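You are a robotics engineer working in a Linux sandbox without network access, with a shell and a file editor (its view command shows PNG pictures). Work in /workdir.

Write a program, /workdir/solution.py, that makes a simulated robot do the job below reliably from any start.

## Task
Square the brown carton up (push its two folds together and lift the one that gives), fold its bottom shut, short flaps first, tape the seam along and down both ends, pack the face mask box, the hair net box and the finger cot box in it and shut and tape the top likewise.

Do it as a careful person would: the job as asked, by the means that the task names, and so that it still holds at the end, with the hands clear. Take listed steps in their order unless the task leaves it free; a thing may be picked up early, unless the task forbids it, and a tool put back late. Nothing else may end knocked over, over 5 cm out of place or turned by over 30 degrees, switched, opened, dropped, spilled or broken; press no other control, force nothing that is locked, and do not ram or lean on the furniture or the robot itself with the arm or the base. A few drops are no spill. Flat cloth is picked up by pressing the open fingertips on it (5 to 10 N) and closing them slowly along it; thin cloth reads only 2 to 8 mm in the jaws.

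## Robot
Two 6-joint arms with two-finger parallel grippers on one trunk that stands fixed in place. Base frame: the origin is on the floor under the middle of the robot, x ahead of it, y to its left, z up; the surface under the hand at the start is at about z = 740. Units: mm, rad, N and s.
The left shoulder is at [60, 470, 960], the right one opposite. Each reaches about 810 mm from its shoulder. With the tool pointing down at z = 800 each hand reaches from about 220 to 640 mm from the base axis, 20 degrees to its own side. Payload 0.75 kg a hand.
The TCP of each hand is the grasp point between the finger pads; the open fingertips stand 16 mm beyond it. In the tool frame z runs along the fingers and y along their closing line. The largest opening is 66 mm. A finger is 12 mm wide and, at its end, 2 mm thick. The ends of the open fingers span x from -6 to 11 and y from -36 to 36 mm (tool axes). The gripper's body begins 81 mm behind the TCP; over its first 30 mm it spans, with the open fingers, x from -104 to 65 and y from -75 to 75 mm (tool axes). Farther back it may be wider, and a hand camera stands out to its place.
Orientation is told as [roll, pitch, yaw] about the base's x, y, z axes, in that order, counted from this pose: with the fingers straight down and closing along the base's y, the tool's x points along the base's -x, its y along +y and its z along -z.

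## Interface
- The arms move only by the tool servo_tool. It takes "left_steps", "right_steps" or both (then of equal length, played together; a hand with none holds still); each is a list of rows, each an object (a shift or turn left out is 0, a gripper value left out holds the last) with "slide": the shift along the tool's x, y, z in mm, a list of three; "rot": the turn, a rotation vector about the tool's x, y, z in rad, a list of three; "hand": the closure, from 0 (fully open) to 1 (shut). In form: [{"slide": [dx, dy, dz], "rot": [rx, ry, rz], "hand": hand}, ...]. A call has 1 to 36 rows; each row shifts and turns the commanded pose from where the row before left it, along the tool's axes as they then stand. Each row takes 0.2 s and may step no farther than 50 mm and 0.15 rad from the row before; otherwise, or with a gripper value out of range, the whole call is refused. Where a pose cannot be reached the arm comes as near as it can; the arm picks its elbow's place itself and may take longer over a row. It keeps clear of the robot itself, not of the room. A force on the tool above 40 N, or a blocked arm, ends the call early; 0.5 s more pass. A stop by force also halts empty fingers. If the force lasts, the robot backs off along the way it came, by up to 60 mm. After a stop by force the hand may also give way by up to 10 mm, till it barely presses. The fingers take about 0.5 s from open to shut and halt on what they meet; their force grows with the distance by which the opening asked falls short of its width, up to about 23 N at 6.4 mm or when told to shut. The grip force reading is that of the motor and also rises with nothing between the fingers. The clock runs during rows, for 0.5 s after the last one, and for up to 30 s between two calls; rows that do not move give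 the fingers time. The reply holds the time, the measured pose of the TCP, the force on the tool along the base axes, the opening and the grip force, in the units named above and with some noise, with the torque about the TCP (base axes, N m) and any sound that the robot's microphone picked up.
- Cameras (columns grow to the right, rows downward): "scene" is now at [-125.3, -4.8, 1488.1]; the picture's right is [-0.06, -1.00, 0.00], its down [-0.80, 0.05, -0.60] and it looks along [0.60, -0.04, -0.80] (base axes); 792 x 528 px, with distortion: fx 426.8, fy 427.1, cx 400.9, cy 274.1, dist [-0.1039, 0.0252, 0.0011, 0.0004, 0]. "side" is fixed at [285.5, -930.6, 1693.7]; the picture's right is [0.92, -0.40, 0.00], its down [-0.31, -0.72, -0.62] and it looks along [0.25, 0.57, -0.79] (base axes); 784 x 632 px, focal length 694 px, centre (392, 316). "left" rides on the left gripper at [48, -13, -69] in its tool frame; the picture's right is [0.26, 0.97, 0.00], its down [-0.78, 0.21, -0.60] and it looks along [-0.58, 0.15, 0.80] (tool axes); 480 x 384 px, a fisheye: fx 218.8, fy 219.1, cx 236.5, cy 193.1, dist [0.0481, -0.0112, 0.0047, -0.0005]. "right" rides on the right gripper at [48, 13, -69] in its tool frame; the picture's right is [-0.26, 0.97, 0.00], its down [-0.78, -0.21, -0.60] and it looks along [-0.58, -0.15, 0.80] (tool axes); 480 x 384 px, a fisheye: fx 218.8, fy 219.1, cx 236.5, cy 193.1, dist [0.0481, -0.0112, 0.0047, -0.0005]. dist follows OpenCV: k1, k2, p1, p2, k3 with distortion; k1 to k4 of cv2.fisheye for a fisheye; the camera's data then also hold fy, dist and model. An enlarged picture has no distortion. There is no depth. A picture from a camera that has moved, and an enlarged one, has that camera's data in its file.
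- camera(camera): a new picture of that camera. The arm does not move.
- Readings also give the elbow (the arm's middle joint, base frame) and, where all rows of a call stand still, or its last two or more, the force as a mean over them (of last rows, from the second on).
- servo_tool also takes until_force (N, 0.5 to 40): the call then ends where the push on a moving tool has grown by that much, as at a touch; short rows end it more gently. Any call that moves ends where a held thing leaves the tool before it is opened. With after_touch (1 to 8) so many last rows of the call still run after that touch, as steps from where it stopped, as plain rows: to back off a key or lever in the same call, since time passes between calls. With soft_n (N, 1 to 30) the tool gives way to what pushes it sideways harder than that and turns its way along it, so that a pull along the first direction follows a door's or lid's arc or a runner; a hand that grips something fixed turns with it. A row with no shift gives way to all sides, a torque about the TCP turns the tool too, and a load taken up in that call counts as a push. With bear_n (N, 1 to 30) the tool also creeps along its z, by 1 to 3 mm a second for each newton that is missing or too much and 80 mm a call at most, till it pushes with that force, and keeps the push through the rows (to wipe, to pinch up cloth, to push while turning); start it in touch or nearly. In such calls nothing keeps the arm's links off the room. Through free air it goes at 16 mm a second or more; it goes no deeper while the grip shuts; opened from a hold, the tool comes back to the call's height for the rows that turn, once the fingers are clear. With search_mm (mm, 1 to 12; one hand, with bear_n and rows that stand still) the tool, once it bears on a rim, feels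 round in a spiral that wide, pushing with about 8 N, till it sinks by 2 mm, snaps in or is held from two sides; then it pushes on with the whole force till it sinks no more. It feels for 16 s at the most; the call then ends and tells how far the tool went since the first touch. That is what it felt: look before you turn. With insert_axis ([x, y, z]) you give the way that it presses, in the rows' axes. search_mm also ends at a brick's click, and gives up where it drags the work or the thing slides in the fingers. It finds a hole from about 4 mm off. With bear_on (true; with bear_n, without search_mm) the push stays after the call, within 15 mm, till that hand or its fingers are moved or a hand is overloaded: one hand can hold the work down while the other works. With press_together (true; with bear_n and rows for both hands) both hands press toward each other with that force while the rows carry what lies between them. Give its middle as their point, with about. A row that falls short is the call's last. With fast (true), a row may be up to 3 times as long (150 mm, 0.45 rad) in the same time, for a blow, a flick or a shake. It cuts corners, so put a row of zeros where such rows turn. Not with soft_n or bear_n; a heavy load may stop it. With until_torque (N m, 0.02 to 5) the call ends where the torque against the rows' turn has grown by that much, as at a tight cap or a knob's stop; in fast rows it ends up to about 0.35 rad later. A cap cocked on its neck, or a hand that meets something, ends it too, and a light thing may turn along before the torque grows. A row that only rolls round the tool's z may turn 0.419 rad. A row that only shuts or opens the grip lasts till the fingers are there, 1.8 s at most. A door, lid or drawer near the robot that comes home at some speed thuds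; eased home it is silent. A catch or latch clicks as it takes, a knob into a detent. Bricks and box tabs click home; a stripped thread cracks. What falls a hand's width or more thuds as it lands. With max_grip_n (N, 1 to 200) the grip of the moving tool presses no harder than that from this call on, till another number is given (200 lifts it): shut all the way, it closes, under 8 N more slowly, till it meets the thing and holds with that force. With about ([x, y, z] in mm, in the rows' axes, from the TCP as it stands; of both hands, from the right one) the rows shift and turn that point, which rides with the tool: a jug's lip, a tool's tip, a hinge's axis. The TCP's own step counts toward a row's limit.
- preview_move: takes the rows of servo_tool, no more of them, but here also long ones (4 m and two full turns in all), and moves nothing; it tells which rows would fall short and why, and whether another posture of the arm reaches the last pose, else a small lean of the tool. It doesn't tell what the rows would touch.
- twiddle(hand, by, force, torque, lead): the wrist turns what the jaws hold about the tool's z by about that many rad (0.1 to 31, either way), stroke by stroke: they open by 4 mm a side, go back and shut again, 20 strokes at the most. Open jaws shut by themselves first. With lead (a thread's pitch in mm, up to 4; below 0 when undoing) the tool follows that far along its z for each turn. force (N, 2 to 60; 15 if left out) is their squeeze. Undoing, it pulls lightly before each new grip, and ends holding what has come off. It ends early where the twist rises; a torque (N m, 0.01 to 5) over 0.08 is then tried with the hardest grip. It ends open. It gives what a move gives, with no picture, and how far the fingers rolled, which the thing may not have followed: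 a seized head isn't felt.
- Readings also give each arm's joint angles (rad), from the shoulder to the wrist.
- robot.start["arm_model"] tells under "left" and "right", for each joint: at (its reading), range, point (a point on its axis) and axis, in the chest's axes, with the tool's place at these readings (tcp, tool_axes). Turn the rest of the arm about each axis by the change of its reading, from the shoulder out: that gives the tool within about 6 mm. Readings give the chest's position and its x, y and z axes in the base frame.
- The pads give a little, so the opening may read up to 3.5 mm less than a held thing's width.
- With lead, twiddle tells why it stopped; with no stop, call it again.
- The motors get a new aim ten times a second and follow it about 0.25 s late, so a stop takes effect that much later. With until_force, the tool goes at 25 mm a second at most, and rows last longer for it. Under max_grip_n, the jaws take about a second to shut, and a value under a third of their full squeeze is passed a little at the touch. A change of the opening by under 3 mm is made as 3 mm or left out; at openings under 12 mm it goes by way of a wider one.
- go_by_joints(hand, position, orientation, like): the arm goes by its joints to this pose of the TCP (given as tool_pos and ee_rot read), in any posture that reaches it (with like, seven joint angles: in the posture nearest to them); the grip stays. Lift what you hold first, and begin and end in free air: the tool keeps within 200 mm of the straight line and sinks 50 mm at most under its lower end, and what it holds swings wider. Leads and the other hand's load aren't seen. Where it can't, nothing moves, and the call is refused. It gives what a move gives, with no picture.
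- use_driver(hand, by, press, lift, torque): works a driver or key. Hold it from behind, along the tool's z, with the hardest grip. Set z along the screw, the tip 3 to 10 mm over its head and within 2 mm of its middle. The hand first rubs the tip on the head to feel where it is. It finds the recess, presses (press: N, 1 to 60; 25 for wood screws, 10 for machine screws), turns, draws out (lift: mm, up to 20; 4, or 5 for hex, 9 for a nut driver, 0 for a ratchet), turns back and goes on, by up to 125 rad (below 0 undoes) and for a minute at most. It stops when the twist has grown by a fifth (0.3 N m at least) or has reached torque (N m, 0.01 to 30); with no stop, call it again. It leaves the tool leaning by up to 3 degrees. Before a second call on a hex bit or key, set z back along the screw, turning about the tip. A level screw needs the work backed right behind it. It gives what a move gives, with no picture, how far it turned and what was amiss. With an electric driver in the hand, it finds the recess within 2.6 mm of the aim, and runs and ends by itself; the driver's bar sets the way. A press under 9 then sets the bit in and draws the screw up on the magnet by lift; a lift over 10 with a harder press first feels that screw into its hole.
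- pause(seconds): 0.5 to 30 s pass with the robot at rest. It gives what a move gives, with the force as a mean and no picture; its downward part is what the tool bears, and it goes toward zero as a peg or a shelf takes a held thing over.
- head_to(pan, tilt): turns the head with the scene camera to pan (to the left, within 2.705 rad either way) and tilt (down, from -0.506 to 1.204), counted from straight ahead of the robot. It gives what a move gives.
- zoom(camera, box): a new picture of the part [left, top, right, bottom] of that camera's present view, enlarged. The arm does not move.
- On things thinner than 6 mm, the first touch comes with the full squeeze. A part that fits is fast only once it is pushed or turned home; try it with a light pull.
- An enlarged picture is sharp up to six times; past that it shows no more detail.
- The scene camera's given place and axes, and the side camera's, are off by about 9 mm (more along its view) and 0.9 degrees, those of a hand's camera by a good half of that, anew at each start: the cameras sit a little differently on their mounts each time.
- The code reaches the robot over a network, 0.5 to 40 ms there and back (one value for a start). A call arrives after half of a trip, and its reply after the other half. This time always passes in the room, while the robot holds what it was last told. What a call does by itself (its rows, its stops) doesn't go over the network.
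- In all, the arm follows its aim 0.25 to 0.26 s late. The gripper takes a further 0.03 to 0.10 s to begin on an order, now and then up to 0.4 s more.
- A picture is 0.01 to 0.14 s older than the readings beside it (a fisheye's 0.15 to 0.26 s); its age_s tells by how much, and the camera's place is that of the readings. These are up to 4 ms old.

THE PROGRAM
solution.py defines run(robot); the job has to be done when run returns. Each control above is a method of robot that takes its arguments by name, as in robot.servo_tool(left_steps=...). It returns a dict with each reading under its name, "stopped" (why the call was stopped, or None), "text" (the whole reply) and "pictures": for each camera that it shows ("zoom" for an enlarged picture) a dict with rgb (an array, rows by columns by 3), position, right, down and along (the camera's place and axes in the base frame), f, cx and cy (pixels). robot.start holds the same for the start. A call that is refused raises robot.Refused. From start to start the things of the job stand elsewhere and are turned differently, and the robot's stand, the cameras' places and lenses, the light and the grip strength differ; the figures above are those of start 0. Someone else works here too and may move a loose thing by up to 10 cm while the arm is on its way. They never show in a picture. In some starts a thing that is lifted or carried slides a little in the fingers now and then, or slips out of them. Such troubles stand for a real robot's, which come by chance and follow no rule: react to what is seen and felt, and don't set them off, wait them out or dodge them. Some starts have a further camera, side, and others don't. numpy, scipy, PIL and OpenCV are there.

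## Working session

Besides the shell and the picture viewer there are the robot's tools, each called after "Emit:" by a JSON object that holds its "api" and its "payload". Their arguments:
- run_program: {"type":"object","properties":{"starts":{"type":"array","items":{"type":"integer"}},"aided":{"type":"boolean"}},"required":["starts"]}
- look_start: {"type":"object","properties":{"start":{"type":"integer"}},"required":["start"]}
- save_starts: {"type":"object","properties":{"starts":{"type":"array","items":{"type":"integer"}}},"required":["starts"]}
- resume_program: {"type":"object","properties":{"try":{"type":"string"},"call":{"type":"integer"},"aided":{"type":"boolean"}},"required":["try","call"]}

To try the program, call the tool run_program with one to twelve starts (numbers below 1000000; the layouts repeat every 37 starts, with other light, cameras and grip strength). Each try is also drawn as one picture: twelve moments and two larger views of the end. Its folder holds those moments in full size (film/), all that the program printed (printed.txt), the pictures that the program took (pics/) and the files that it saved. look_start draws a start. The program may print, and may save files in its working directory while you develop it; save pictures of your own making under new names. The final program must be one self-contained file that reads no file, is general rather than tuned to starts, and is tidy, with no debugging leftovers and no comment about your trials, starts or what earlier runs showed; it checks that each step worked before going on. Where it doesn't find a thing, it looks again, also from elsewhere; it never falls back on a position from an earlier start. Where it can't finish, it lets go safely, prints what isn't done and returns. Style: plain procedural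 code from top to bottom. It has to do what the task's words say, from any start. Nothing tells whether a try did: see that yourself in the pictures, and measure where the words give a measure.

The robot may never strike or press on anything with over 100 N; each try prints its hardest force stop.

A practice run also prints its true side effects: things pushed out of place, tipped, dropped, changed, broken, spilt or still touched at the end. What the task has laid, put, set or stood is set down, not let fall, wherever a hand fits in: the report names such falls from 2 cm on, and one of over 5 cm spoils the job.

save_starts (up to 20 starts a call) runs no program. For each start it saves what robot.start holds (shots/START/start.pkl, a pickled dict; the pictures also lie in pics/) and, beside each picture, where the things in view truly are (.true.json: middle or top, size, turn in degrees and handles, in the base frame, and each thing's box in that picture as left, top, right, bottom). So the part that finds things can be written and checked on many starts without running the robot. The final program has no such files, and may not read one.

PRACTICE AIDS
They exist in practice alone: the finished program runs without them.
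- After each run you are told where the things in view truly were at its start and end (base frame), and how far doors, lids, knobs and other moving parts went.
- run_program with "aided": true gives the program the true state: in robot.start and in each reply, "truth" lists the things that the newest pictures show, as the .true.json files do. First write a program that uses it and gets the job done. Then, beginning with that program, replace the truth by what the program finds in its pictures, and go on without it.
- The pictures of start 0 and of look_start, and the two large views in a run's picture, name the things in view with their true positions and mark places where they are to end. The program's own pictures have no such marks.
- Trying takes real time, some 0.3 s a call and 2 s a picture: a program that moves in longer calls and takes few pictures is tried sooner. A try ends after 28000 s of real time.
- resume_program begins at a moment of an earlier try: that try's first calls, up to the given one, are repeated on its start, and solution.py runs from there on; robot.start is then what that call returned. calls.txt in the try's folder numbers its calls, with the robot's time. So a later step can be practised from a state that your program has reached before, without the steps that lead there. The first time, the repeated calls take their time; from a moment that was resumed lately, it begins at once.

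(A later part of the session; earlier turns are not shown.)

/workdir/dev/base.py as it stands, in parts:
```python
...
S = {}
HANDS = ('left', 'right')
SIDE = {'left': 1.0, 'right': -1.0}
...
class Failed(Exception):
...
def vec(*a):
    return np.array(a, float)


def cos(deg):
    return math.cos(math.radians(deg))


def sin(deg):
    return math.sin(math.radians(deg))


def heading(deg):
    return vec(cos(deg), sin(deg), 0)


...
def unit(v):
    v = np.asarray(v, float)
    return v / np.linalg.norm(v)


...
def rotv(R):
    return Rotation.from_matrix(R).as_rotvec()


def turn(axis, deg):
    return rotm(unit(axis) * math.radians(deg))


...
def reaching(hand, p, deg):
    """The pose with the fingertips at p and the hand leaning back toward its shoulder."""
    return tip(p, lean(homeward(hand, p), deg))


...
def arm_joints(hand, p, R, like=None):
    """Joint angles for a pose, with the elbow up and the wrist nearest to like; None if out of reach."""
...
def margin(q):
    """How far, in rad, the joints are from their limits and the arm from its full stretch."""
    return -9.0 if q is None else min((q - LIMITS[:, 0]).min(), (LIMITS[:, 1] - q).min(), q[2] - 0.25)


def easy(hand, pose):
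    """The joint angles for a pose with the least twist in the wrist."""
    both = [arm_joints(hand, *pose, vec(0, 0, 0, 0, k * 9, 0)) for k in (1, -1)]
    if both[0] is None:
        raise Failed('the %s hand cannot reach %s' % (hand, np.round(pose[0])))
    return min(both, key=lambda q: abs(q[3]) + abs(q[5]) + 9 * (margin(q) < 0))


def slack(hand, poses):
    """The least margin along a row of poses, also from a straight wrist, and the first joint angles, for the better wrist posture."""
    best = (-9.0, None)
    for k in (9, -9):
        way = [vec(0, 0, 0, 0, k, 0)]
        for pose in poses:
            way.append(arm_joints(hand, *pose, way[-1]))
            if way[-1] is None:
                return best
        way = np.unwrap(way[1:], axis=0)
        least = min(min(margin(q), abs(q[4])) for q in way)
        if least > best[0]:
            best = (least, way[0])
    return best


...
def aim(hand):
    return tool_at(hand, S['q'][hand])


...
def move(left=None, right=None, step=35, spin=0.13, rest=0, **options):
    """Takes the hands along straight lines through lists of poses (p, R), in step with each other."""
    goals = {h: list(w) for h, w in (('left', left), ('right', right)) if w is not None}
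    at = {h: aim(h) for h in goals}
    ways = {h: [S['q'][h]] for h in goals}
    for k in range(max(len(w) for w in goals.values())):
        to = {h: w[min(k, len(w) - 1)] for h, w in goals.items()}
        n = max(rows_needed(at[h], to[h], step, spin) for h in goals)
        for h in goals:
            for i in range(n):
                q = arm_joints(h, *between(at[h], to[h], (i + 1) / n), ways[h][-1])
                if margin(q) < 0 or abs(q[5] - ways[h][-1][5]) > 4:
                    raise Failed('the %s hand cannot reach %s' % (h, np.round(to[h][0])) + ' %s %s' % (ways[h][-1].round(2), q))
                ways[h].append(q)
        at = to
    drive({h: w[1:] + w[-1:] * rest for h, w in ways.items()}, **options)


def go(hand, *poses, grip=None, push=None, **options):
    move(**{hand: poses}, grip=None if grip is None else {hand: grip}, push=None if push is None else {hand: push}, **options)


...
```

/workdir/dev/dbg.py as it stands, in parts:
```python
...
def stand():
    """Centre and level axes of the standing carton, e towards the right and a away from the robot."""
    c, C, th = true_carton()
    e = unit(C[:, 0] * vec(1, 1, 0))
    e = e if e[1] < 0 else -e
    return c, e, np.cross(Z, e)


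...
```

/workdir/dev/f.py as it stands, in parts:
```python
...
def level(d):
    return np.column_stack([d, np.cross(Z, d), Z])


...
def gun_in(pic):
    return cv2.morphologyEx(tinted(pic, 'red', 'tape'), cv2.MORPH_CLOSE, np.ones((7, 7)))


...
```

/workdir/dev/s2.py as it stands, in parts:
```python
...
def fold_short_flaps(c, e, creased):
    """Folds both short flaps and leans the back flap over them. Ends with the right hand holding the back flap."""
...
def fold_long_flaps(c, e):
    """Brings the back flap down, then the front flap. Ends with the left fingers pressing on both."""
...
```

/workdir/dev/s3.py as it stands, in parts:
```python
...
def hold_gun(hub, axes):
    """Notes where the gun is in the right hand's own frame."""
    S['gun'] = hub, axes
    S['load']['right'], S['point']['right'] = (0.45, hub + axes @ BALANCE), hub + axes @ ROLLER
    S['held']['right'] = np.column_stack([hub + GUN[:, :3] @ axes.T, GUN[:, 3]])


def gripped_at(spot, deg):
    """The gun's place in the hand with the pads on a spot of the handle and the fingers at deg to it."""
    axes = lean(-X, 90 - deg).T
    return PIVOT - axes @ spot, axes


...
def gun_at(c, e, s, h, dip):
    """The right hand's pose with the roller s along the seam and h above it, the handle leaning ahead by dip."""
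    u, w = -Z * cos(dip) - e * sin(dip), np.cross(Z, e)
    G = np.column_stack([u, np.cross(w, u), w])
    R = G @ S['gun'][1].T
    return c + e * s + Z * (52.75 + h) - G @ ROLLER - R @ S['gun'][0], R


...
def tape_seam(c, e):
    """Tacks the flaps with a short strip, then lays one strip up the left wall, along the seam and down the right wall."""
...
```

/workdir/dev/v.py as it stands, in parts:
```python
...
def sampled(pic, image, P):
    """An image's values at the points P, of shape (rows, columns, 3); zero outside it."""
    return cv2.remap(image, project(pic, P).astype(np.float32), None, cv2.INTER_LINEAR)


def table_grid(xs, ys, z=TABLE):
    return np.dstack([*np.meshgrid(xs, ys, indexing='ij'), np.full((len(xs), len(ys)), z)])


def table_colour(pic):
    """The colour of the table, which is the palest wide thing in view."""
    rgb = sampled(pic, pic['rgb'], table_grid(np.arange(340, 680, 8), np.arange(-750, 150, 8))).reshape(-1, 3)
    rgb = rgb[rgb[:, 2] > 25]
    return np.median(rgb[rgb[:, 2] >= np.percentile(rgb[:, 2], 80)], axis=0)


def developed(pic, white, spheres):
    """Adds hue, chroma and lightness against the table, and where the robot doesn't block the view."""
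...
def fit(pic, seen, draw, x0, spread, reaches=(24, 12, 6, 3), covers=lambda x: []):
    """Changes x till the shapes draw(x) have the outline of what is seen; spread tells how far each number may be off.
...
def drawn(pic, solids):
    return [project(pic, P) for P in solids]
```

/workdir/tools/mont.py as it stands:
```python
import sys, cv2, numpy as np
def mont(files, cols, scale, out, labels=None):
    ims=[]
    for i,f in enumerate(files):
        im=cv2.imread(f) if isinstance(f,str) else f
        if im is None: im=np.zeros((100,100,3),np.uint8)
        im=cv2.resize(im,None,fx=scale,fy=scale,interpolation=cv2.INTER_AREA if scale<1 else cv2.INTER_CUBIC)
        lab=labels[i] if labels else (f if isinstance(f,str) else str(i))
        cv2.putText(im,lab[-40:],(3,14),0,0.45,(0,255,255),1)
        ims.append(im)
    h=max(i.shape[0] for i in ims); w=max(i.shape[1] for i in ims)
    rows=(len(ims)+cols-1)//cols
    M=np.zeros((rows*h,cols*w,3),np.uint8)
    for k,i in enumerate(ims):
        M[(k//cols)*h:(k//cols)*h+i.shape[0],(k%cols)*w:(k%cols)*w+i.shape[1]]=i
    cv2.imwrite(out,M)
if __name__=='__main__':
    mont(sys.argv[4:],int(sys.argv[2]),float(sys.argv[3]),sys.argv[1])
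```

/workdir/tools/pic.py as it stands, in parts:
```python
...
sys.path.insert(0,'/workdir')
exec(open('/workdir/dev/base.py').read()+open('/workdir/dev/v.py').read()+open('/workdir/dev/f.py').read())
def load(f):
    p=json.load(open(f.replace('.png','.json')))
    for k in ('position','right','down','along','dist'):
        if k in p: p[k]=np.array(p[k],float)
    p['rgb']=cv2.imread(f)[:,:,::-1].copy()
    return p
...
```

View /workdir/view/m.png

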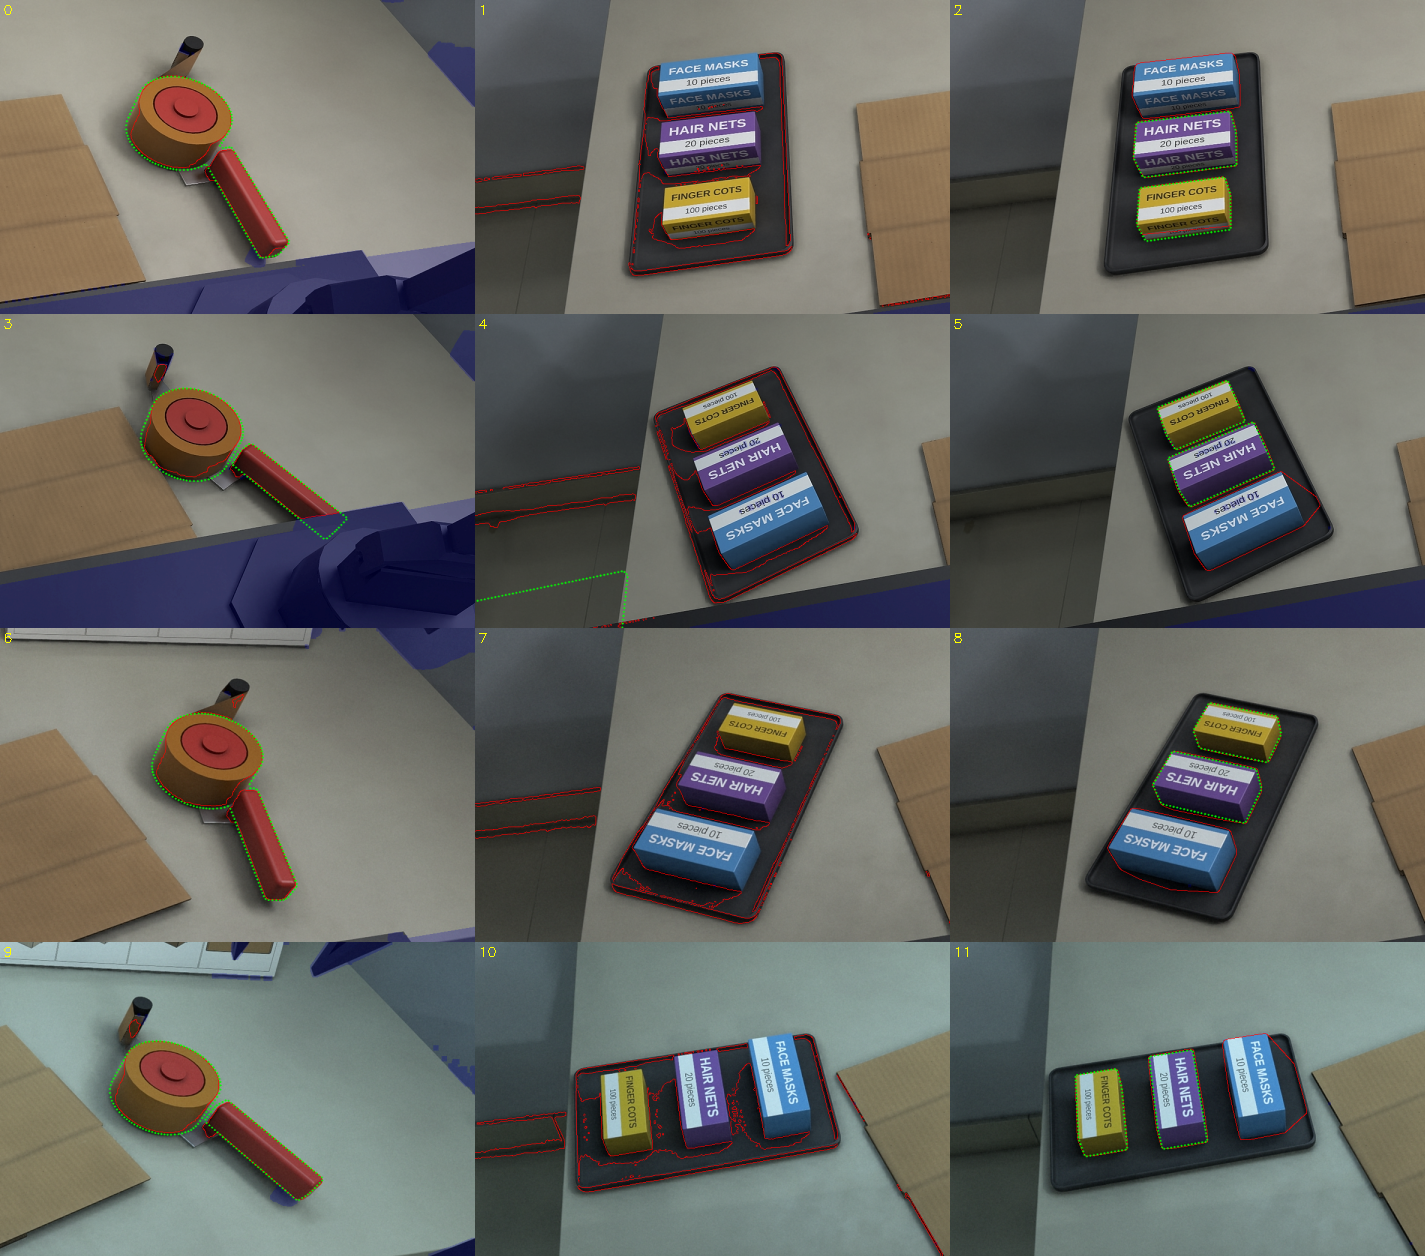

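```bash
cd /workdir && cat > tools/reh.py <<'E'
"""Kinematic rehearsal of steps: returns least joint margin, least |q4| and gap to stand."""
import sys,math,numpy as np
src=''.join(open('/workdir/dev/%s.py'%f).read() for f in ('base','v','f','s1','s2','s3','s4'))
exec(src)
np.set_printoptions(suppress=True,linewidth=220,precision=2)
M={}
def rec(h,q,cart=True):
    S['q'][h]=q; m=margin(q)
    if m<M['m'][0]: M['m']=(m,h,sys._getframe(3).f_code.co_name,sys._getframe(3).f_lineno,q)
    if cart: M['s']=min(M['s'],abs(q[4]))
    M['Q'].append((h,q))
def drive(ways,grip=None,push=None,**k):
    for h,w in ways.items():
        for q in w: rec(h,q)
def travel(hand,to,grip=None,**k):
    q=easy(hand,to) if isinstance(to,tuple) else to; (lambda:(lambda:rec(hand,q,False))())()
def settle(*a,**k): pass
def note(*a,**k): pass
gnote=bnote=note
def pose(h): return aim(h)
def joints(h): return S['q'][h]
def width(h): return 40
def find_held_gun(*a,**k): pass
def touch_table(hand,at): go(hand,at); return 0
def stroke(c,e,start,end,dip,push,rips):
    off=-unit(vec(push@e,push[2]))*24
    for s in (start+off,start,end,end+off): go('right',gun_at(c,e,*s,dip))
_print=print
def print(*a,**k): pass
def rehearse(f,*a):
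    S.update(things={'gun':0,'flap':0,'carton':0},held={h:np.zeros((0,4)) for h in HANDS},load={},point={},heard=[])
    S['q']={h:easy(h,reaching(h,vec(340,560*SIDE[h],1060),0)) for h in HANDS}
    M.update(m=(9,),s=9,Q=[])
    try: f(*a)
    except Failed as why: M['m']=(-1,str(why)[:60])
    return M['m'][0],M['s']
def folds(c,e,cr): fold_short_flaps(c,e,cr); fold_long_flaps(c,e)
def taping(c,e,th=-46,creep=26):
    hold_gun(*gripped_at(vec(-110-creep,-27,1),th))
    travel('left',reaching('left',c-e*72+Z*53,50)); travel('right',gun_at(c,e,240,50,20)); tape_seam(c,e)
E
cat > /tmp/a.py <<'E'
exec(open('/workdir/tools/reh.py').read())
for name,z,f in (('foldB',876,lambda c,e:folds(c,e,True)),('foldT',793,lambda c,e:folds(c,e,False)),('tapeB',876,taping),('tapeT',793,taping)):
    _print(name,'  cols az -80,-70,-60,-50 x cx 350,380,410,440')
    for cy in (-150,-180,-210,-240,-270,-300):
        _print(cy,' | '.join(' '.join('%3d/%-2d'%tuple(np.minimum(np.array(rehearse(f,vec(cx,cy,z),heading(az)))*100,99)) for cx in (350,380,410,440)) for az in (-80,-70,-60,-50)).replace('-100','  X'))
E
time python3 /tmp/a.py
```

```text
foldB   cols az -80,-70,-60,-50 x cx 350,380,410,440
-150  49/1   43/0   29/0    X/84 |  37/2   33/1    X/77   X/81 |  25/2   19/2    X/84   X/87 |  12/3    X/97   X/99   X/99
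-180  45/1   42/0   39/0    X/92 |  35/2   31/0   26/3    X/91 |  24/0   18/3    X/95   X/99 |  11/1    3/3    X/99   X/99
-210  40/2   39/0   36/1   27/2  |  32/1   28/0   23/2    X/99 |  22/0    8/1    X/99   X/99 |   X/99   X/99   X/99   X/99
-240  35/1   21/0    X/99   X/99 |   6/1    X/99   X/99   X/99 |   X/99   X/99   X/99   X/99 |   X/99   X/99   X/99   X/99
-270   X/99   X/99   X/99   X/99 |   X/99   X/99   X/99   X/99 |   X/99   X/99   X/99   X/99 |   X/99   X/99   X/99   X/99
-300   X/99   X/99   X/99   X/99 |   X/99   X/99   X/99   X/99 |   X/99   X/99   X/99   X/99 |   X/99   X/99   X/99   X/99
foldT   cols az -80,-70,-60,-50 x cx 350,380,410,440
-150  40/1   37/0   33/3   29/1  |  44/0   41/0   38/1   23/2  |  45/1   42/1   35/1    X/63 |  35/0   27/0   17/1    X/76
-180  36/2   33/1   29/3   24/0  |  40/0   37/3   34/0   31/1  |  41/1   39/1   34/0   25/1  |  35/2   27/0   17/1    3/0 
-210  32/3   28/1   24/2   19/1  |  36/1   33/2   30/2   26/0  |  35/0   31/4   25/0   16/1  |  12/2    X/99   X/99   X/99
-240  27/3   23/2   15/1    X/22 |  31/2   25/0   16/3    X/90 |   5/0    X/94   X/99   X/99 |   X/99   X/99   X/99   X/99
-270  16/2    X/88   X/97   X/99 |   X/91   X/98   X/99   X/99 |   X/99   X/99   X/99   X/99 |   X/99   X/99   X/99   X/99
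-300   X/99   X/99   X/99   X/99 |   X/99   X/99   X/99   X/99 |   X/99   X/99   X/99   X/99 |   X/99   X/99   X/99   X/99
tapeB   cols az -80,-70,-60,-50 x cx 350,380,410,440
-150   X/25   X/28   X/31   X/35 |   X/24   X/27   X/30   X/34 |   0/24   X/27   X/30   X/34 |  31/25   X/27   X/30   X/99
-180   X/30   X/34   X/38   X/42 |   X/30   X/33   X/37   X/41 |  46/30  42/33  33/36   7/41 |  26/31   X/34   X/37   X/99
-210   X/37   X/41   X/45   X/51 |  33/37  16/40   X/44   X/50 |  40/37  37/40  27/44   X/49 |  13/38   X/41   X/99   X/99
-240   X/46   X/50   X/56   X/63 |   5/45   X/49   X/54   X/61 |  35/45  31/49   X/54   X/61 |   X/46   X/50   X/99   X/99
-270   X/56   X/63   X/72   X/99 |   X/56   X/61   X/70   X/99 |  29/56   X/62   X/70   X/99 |   X/58   X/63   X/99   X/99
-300   X/75   X/99   X/99   X/99 |   X/73   X/99   X/99   X/99 |   X/75   X/99   X/99   X/99 |   X/99   X/99   X/99   X/99
tapeT   cols az -80,-70,-60,-50 x cx 350,380,410,440
-150   X/3    X/7    X/11   X/15 |  35/3   28/6   14/10   X/14 |  36/3   29/6   21/9   11/13 |  15/3    2/6    X/10   X/14
-180  12/10   X/14   X/18   X/22 |  36/9   27/13  16/17   X/21 |  33/9   26/13  17/17   5/21 |  11/10   X/13   X/17   X/21
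-210   X/17   X/21   X/26   X/31 |  26/17  16/21   X/25   X/30 |  29/17  21/21  11/25   X/30 |   5/18   X/21   X/25   X/30
-240   X/26   X/30   X/36   X/43 |  14/25   X/30   X/35   X/41 |  24/26  15/30   4/35   X/41 |   X/27   X/31   X/36   X/42
-270   X/37   X/42   X/50   X/62 |   X/36   X/41   X/48   X/59 |  18/36   8/41   X/48   X/58 |   X/38   X/43   X/50   X/60
-300   X/52   X/62   X/99   X/99 |   X/51   X/60   X/99   X/99 |   3/51   X/61   X/99   X/99 |   X/54   X/62   X/99   X/99
real	0m5.360s
user	0m5.445s
sys	0m0.068s
```

```bash
cd /workdir && cat >> tools/reh.py <<'E'
_move=move
def move(left=None,right=None,**k):
    try: _move(left,right,**k)
    except Failed as why:
        f=sys._getframe(1)
        while f.f_code.co_name in ('go','carry','stroke','swing_flap','play'): f=f.f_back
        raise Failed(src.split('\n')[f.f_lineno-1].strip()[:70]+' || '+str(why)[4:9]+str(why).split(']',1)[1])
_easy=easy
def easy(h,p):
    try: return _easy(h,p)
    except Failed:
        f=sys._getframe(2); raise Failed(src.split('\n')[f.f_lineno-1].strip()[:70])
E
sed -i 's/str(why)\[:60\]/str(why)[:175]/' tools/reh.py
cat > /tmp/a.py <<'E'
exec(open('/workdir/tools/reh.py').read())
for name,z,f,C in (('foldB',876,lambda c,e:folds(c,e,True),((350,-240,-62),(410,-190,-62),(400,-215,-62),(340,-260,-66))),('foldT',793,lambda c,e:folds(c,e,False),((350,-260,-62),(420,-230,-62))),('tapeB',876,taping,((380,-180,-70),(380,-240,-70),(380,-150,-62),(410,-210,-70),(420,-220,-60))),('tapeT',793,taping,((380,-210,-78),(380,-240,-70),(420,-220,-66),(380,-210,-50)))):
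    for x,y,az in C:
        rehearse(f,vec(x,y,z),heading(az)); _print(name,x,y,az,M['m'][1] if M['m'][0]==-1 else M['m'])
E
python3 /tmp/a.py
```

```text
foldB 350 -240 -62 go('left', backed(pinch, 40)) || left  [ 1.39  0.81  0.47 -0.21  1.19  0.31] None
foldB 410 -190 -62 (np.float64(0.13853454016332423), 'right', 'travel', 16, array([ 0.11,  0.49,  1.1 ,  0.4 ,  2.06, -1.75]))
foldB 400 -215 -62 go('left', pinch, step=10, rest=1) || left  [ 1.27  0.92  0.39 -0.14  1.14  0.2 ] None
foldB 340 -260 -66 travel('left', backed(pinch, 70), grip=30)
foldT 350 -260 -62 go('left', pinch, step=10, rest=1) || left  [ 1.38  1.02  0.43 -0.22  1.03  0.35] None
foldT 420 -230 -62 go('left', pinch, step=10, rest=1) || left  [ 1.25  1.1   0.36 -0.13  1.    0.2 ] None
tapeB 380 -180 -70 carry((-100, 70, 0), (-165, 45, -8), rest=2) || right [ 1.32  0.49  0.48 -0.68  1.66  0.69] None
tapeB 380 -240 -70 go('left', shifted(at, Z * 25), grip=32) || left  [ 0.88  1.09  0.3   0.71  1.22 -1.  ] None
tapeB 380 -150 -62 carry((-100, 70, 0), (-165, 45, -8), rest=2) || right [ 1.39  0.63  0.26 -0.66  1.71  0.57] None
tapeB 410 -210 -70 go('left', shifted(at, Z * 25), grip=32) || left  [ 0.81  1.03  0.43  0.75  1.22 -1.09] None
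tapeB 420 -220 -60 (np.float64(0.07284942956255563), 'right', 'move', 43, array([-0.51,  0.92,  0.32,  1.15,  1.8 , -0.29]))
tapeT 380 -210 -78 go('left', shifted(at, Z * 25), grip=32) || left  [ 0.81  1.14  0.49  0.84  1.2  -1.32] None
tapeT 380 -240 -70 go('left', shifted(at, Z * 25), grip=32) || left  [ 0.88  1.07  0.63  0.81  1.   -1.23] None
tapeT 420 -220 -66 go('left', at, step=6, rest=2, push=-Z * 22); note('brace', ['left']) || left  [ 0.79  1.22  0.4   0.82  1.15 -1.26] [ 0.79  1.22  0.41  0.82  1.14 -1.27]
tapeT 380 -210 -50 carry((160, 25, 80), step=12) || right [-0.41  1.16  0.57  1.4   1.84 -0.33] [-0.42  1.25  0.43  1.41  1.86 -0.27]
```

```bash
cd /workdir && python3 - <<'E'
s=open('dev/base.py').read()
s=s.replace('''def easy(hand, pose):
    """The joint angles for a pose with the least twist in the wrist."""
    both = [arm_joints(hand, *pose, vec(0, 0, 0, 0, k * 9, 0)) for k in (1, -1)]''','''def in_reach(hand, pose):
    """The pose, leant toward the shoulder about the tool's working point, by 15 degrees at most, if the arm needs that to get there."""
    p, R = pose
    point = p + R @ S['point'][hand]
    for _ in range(50):
        q = arm_joints(hand, p, R)
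        if q is not None and q[2] > 0.48 and q[1] < 1.16:
            break
        M = turn(np.cross(p - 199.8 * R[:, 2] - point, vec(60, 470 * SIDE[hand], 960) - point), 0.3)
        p, R = point + M @ (p - point), M @ R
    return p, R


def easy(hand, pose):
    """The joint angles for a pose with the least twist in the wrist."""
    both = [arm_joints(hand, *in_reach(hand, pose), vec(0, 0, 0, 0, k * 9, 0)) for k in (1, -1)]''')
s=s.replace("goals = {h: list(w) for h, w in (('left', left), ('right', right)) if w is not None}\n    at = ","goals = {h: [in_reach(h, p) for p in w] for h, w in (('left', left), ('right', right)) if w is not None}\n    at = ")
s=s.replace("way.append(arm_joints(hand, *pose, way[-1]))","way.append(arm_joints(hand, *in_reach(hand, pose), way[-1]))")
open('dev/base.py','w').write(s)
s=open('tools/reh.py').read()
s=s.replace("point={}","point={h:Z*16 for h in HANDS}").replace("s=9,Q=[]","s=9,Q=[],l={h:0 for h in HANDS}")
s+='''
_in=in_reach
def in_reach(h,p):
    r=_in(h,p); M['l'][h]=max(M['l'][h],np.degrees(np.linalg.norm(rotv(r[1].T@p[1])))) if 'l' in M else 0; return r
'''
s=s.replace("    S['q']={h:easy(","    M.update(l={h:0 for h in HANDS}); S['q']={h:easy(")
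open('tools/reh.py','w').write(s)
E
cat > /tmp/a.py <<'E'
exec(open('/workdir/tools/reh.py').read())
def cell(f,c,e):
    m,s=rehearse(f,c,e); return '   X    ' if m<0 else '%2d:%2d,%-2d'%(m*100,M['l']['left'],M['l']['right'])
for name,z,f in (('foldB',876,lambda c,e:folds(c,e,True)),('foldT',793,lambda c,e:folds(c,e,False)),('tapeB',876,taping),('tapeT',793,taping)):
    _print(name,' margin:leanL,leanR cols az -76,-68,-60 x cx 340,380,420,450')
    for cy in (-150,-190,-230,-270):
        _print(cy,' | '.join(' '.join(cell(f,vec(cx,cy,z),heading(az)) for cx in (340,380,420,450)) for az in (-76,-68,-60)))
E
python3 /tmp/a.py
```

```text
foldB  margin:leanL,leanR cols az -76,-68,-60 x cx 340,380,420,450
-150 45: 0,0  41: 0,0  23: 0,3  23: 0,9  | 36: 0,0  31: 0,0  23: 0,5  15: 0,12 | 27: 0,0  19: 0,0   8: 0,8     X    
-190 41: 0,0  37: 0,0  32: 0,0  24: 0,4  | 33: 0,0  28: 0,0  20: 0,0  13: 0,7  | 25: 0,0  17: 0,0   7: 0,2     X    
-230 36: 0,0  32: 0,0  23: 2,0  23: 6,0  | 28: 0,0  23: 2,0  17: 5,0  10: 8,2  | 22: 4,0  15: 6,0   5:10,0     X    
-270 24: 6,0  23: 9,0  16:13,0     X     | 23:10,0  21:13,0     X        X     | 15:14,0     X        X        X    
foldT  margin:leanL,leanR cols az -76,-68,-60 x cx 340,380,420,450
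-150 43: 0,0  39: 0,0  34: 0,0  23: 0,0  | 45: 0,0  42: 0,0  38: 0,0  24: 0,3  | 45: 0,0  42: 0,0  32: 0,0  22: 0,5 
-190 38: 0,0  34: 0,0  29: 0,0  24: 0,0  | 40: 0,0  37: 0,0  33: 0,0  29: 0,0  | 40: 0,0  38: 0,0  31: 0,0  21: 0,0 
-230 32: 0,0  27: 0,0  20: 0,0   8: 0,0  | 34: 0,0  29: 0,0  19: 0,0  15: 2,0  | 23: 0,0  18: 0,0  16: 4,0  14: 7,0 
-270 17: 0,0  10: 3,0   6: 8,0     X     | 16: 4,0  14: 7,0   6:11,0   6:15,0  | 13:10,0  12:13,0     X        X    
tapeB  margin:leanL,leanR cols az -76,-68,-60 x cx 340,380,420,450
-150 23: 0,9  24: 0,10 17: 3,11 17: 9,12 | 26: 0,5  23: 0,5  23: 0,7  20: 1,8  | 23: 0,0  24: 0,1  25: 0,2  22: 0,3 
-190 23: 0,4  18: 2,5  16:10,6   3:14,8  | 26: 0,0  24: 0,1  17: 2,2  16: 7,3  | 44: 0,0  41: 0,0  27: 0,0  13: 0,2 
-230 17: 3,0  15:10,0     X        X     | 35: 0,0  18: 2,0  16: 9,0  14:14,0  | 36: 0,0  33: 0,0  17: 1,1   6: 6,5 
-270 15:11,0     X        X        X     | 17: 3,0  15:10,0     X        X     | 29: 0,0  18: 2,0   7: 9,5   7:14,8 
tapeT  margin:leanL,leanR cols az -76,-68,-60 x cx 340,380,420,450
-150 26: 0,2  24: 0,3   7: 0,4   7: 7,5  | 47: 0,0  38: 0,0  27: 0,0  14: 0,0  | 39: 0,0  29: 0,0  18: 0,0   7: 0,0 
-190 25: 0,0   8: 0,0   6: 7,0   6:14,0  | 38: 0,0  28: 0,0  12: 0,0   6: 4,0  | 34: 0,0  24: 0,0  11: 0,0   6: 0,2 
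-230  6: 0,0   6: 7,0   2:14,0     X     | 26: 0,0  11: 0,0   6: 6,0   6:13,0  | 28: 0,0  17: 0,0   6: 0,1   6: 3,5 
-270  6: 9,0     X        X        X     |  6: 0,0   6: 7,0   2:14,0     X     | 20: 0,0   8: 0,0   6: 6,4   6:14,8 
```

```bash
cd /workdir && cat > /tmp/a.py <<'E'
exec(open('/workdir/tools/vt1.py').read())
for n in (11,3):
    D=pickle.load(open(f'runs/079_start{n}/data.pkl','rb'))
    W=np.array([table_colour(w[4]) for w in D['wrist']]); print(W[:,1],(W[:,0]/W[:,1]),(W[:,2]/W[:,1]),sep='\n')
# gun shape
rows=[]
for r in ('079_start11','079_start3','079_start6','079_start17','078_start1','078_start4','078_start10','078_start33'):
    D=pickle.load(open(f'runs/{r}/data.pkl','rb')); white=table_colour(D['full']); pic=developed(D['gun'],white,[]); t=D['truth']['red tape gun']; u=heading(t['yaw']); hub=vec(*t['centre'])+level(u)@vec(33.5,10,0)
    def sol(x):
        roll = vec(*[((55+x[3]) * cos(d), (55+x[3]) * sin(d), w) for d in range(0, 360, 15) for w in (-24+x[4], 25-x[4])])
        handle = vec(*[(u, -27+x[5] + v * i, w * j) for u in (-187+x[6], -57+x[7]) for v, w in ((12+x[8], 12+x[9]), (8+x[8], 16+x[9])) for i in (-1, 1) for j in (-1, 1)])
        return drawn(pic,[vec(*x[:2],769) + P @ level(heading(x[2])).T for P in (roll, handle)])
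    x,W,bad=fit(pic,gun_in(pic),sol,np.r_[hub[:2],t['yaw'],np.zeros(7)],[20,20,5]+[2]*7,(48,24,12,6,3,3)); print(x[3:],x[2]-t['yaw'],'%.2f'%bad)
    print('   light', np.percentile(sampled(D['table'],developed(D['table'],white,[])['light'],table_grid(np.arange(345,420,5),np.arange(-700,-100,5))),(1,5,50)), sampled(D['table'],developed(D['table'],white,[])['light'],table_grid(np.arange(200,340,12),[-200.,-100]))[:,0])
E
python3 /tmp/a.py
```

```text
[152. 162. 169. 154. 172. 159. 164. 168. 155. 141. 171. 182. 173. 169. 175. 180. 179. 189. 184. 175.]
[1.01 1.01 1.01 1.01 1.01 1.01 1.02 1.01 1.02 1.02 1.02 1.02 1.02 1.02 1.02 1.02 1.02 1.03 1.02 1.02]
[0.91 0.91 0.91 0.9  0.91 0.9  0.91 0.91 0.92 0.91 0.91 0.92 0.91 0.91 0.91 0.92 0.91 0.92 0.91 0.92]
[166.  171.  159.  148.  148.  149.  150.  154.  161.  145.  157.  146.  151.  157.  161.  165.  147.  148.  147.5 159. ]
[1.03 1.03 1.03 1.03 1.03 1.04 1.03 1.03 1.03 1.03 1.03 1.03 1.03 1.03 1.03 1.03 1.03 1.03 1.03 1.03]
[0.9  0.9  0.91 0.9  0.91 0.91 0.9  0.9  0.91 0.92 0.9  0.91 0.91 0.91 0.91 0.9  0.9  0.9  0.9  0.91]
[-0.89  0.24  0.27  0.04  0.   -0.33 -0.05] -0.6827384784185331 0.24
   light [0.4  0.48 0.94] [0.51 0.52 0.73 0.9  0.9  0.91 0.89 0.9  0.91 0.87 0.93 0.93]
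[-1.03 -0.03 -0.07  0.   -1.47  0.11 -0.06] 0.8966902891191282 0.26
   light [0.45 0.65 0.98] [0.53 0.54 0.86 0.91 0.9  0.9  0.91 0.92 0.95 0.96 0.92 0.94]
[-1.31  0.73  0.28  0.99 -0.5  -0.02 -1.05] 0.3346938881699586 0.23
   light [0.35 0.43 0.9 ] [0.47 0.71 0.76 0.88 0.87 0.87 0.88 0.87 0.86 0.83 0.9  0.89]
[-2.45  1.45  0.9   0.   -1.15 -0.47 -0.13] -1.1918584882235237 0.22
   light [0.36 0.5  0.9 ] [0.47 0.84 0.57 0.83 0.82 0.82 0.84 0.86 0.85 0.87 0.83 0.88]
[-0.33 -0.64 -0.32 -0.31 -0.   -0.35 -0.36] 0.04593904555412465 0.28
   light [0.36 0.47 0.93] [0.5  0.5  0.8  1.01 1.01 0.86 0.65 0.91 0.92 0.9  0.89 0.91]
[-2.76  2.07  1.26  0.   -0.72 -0.38 -0.14] 1.0059611516856535 0.20
   light [0.38 0.44 0.94] [0.46 0.35 0.34 0.31 0.25 0.25 0.48 0.91 0.99 0.99 1.   1.01]
[-0.4   0.41  0.17 -1.17 -0.    0.29  0.1 ] 0.8782211168602476 0.20
   light [0.35 0.5  0.92] [0.45 0.43 0.37 0.42 0.91 0.99 1.   1.   0.96 0.92 0.78 0.62]
[-2.51  1.83  1.01  0.   -0.77 -0.18 -0.83] 0.5736658789593883 0.25
   light [0.39 0.45 0.9 ] [0.47 0.37 0.31 0.34 0.3  0.22 0.21 0.44 0.97 0.99 0.99 0.94]
```

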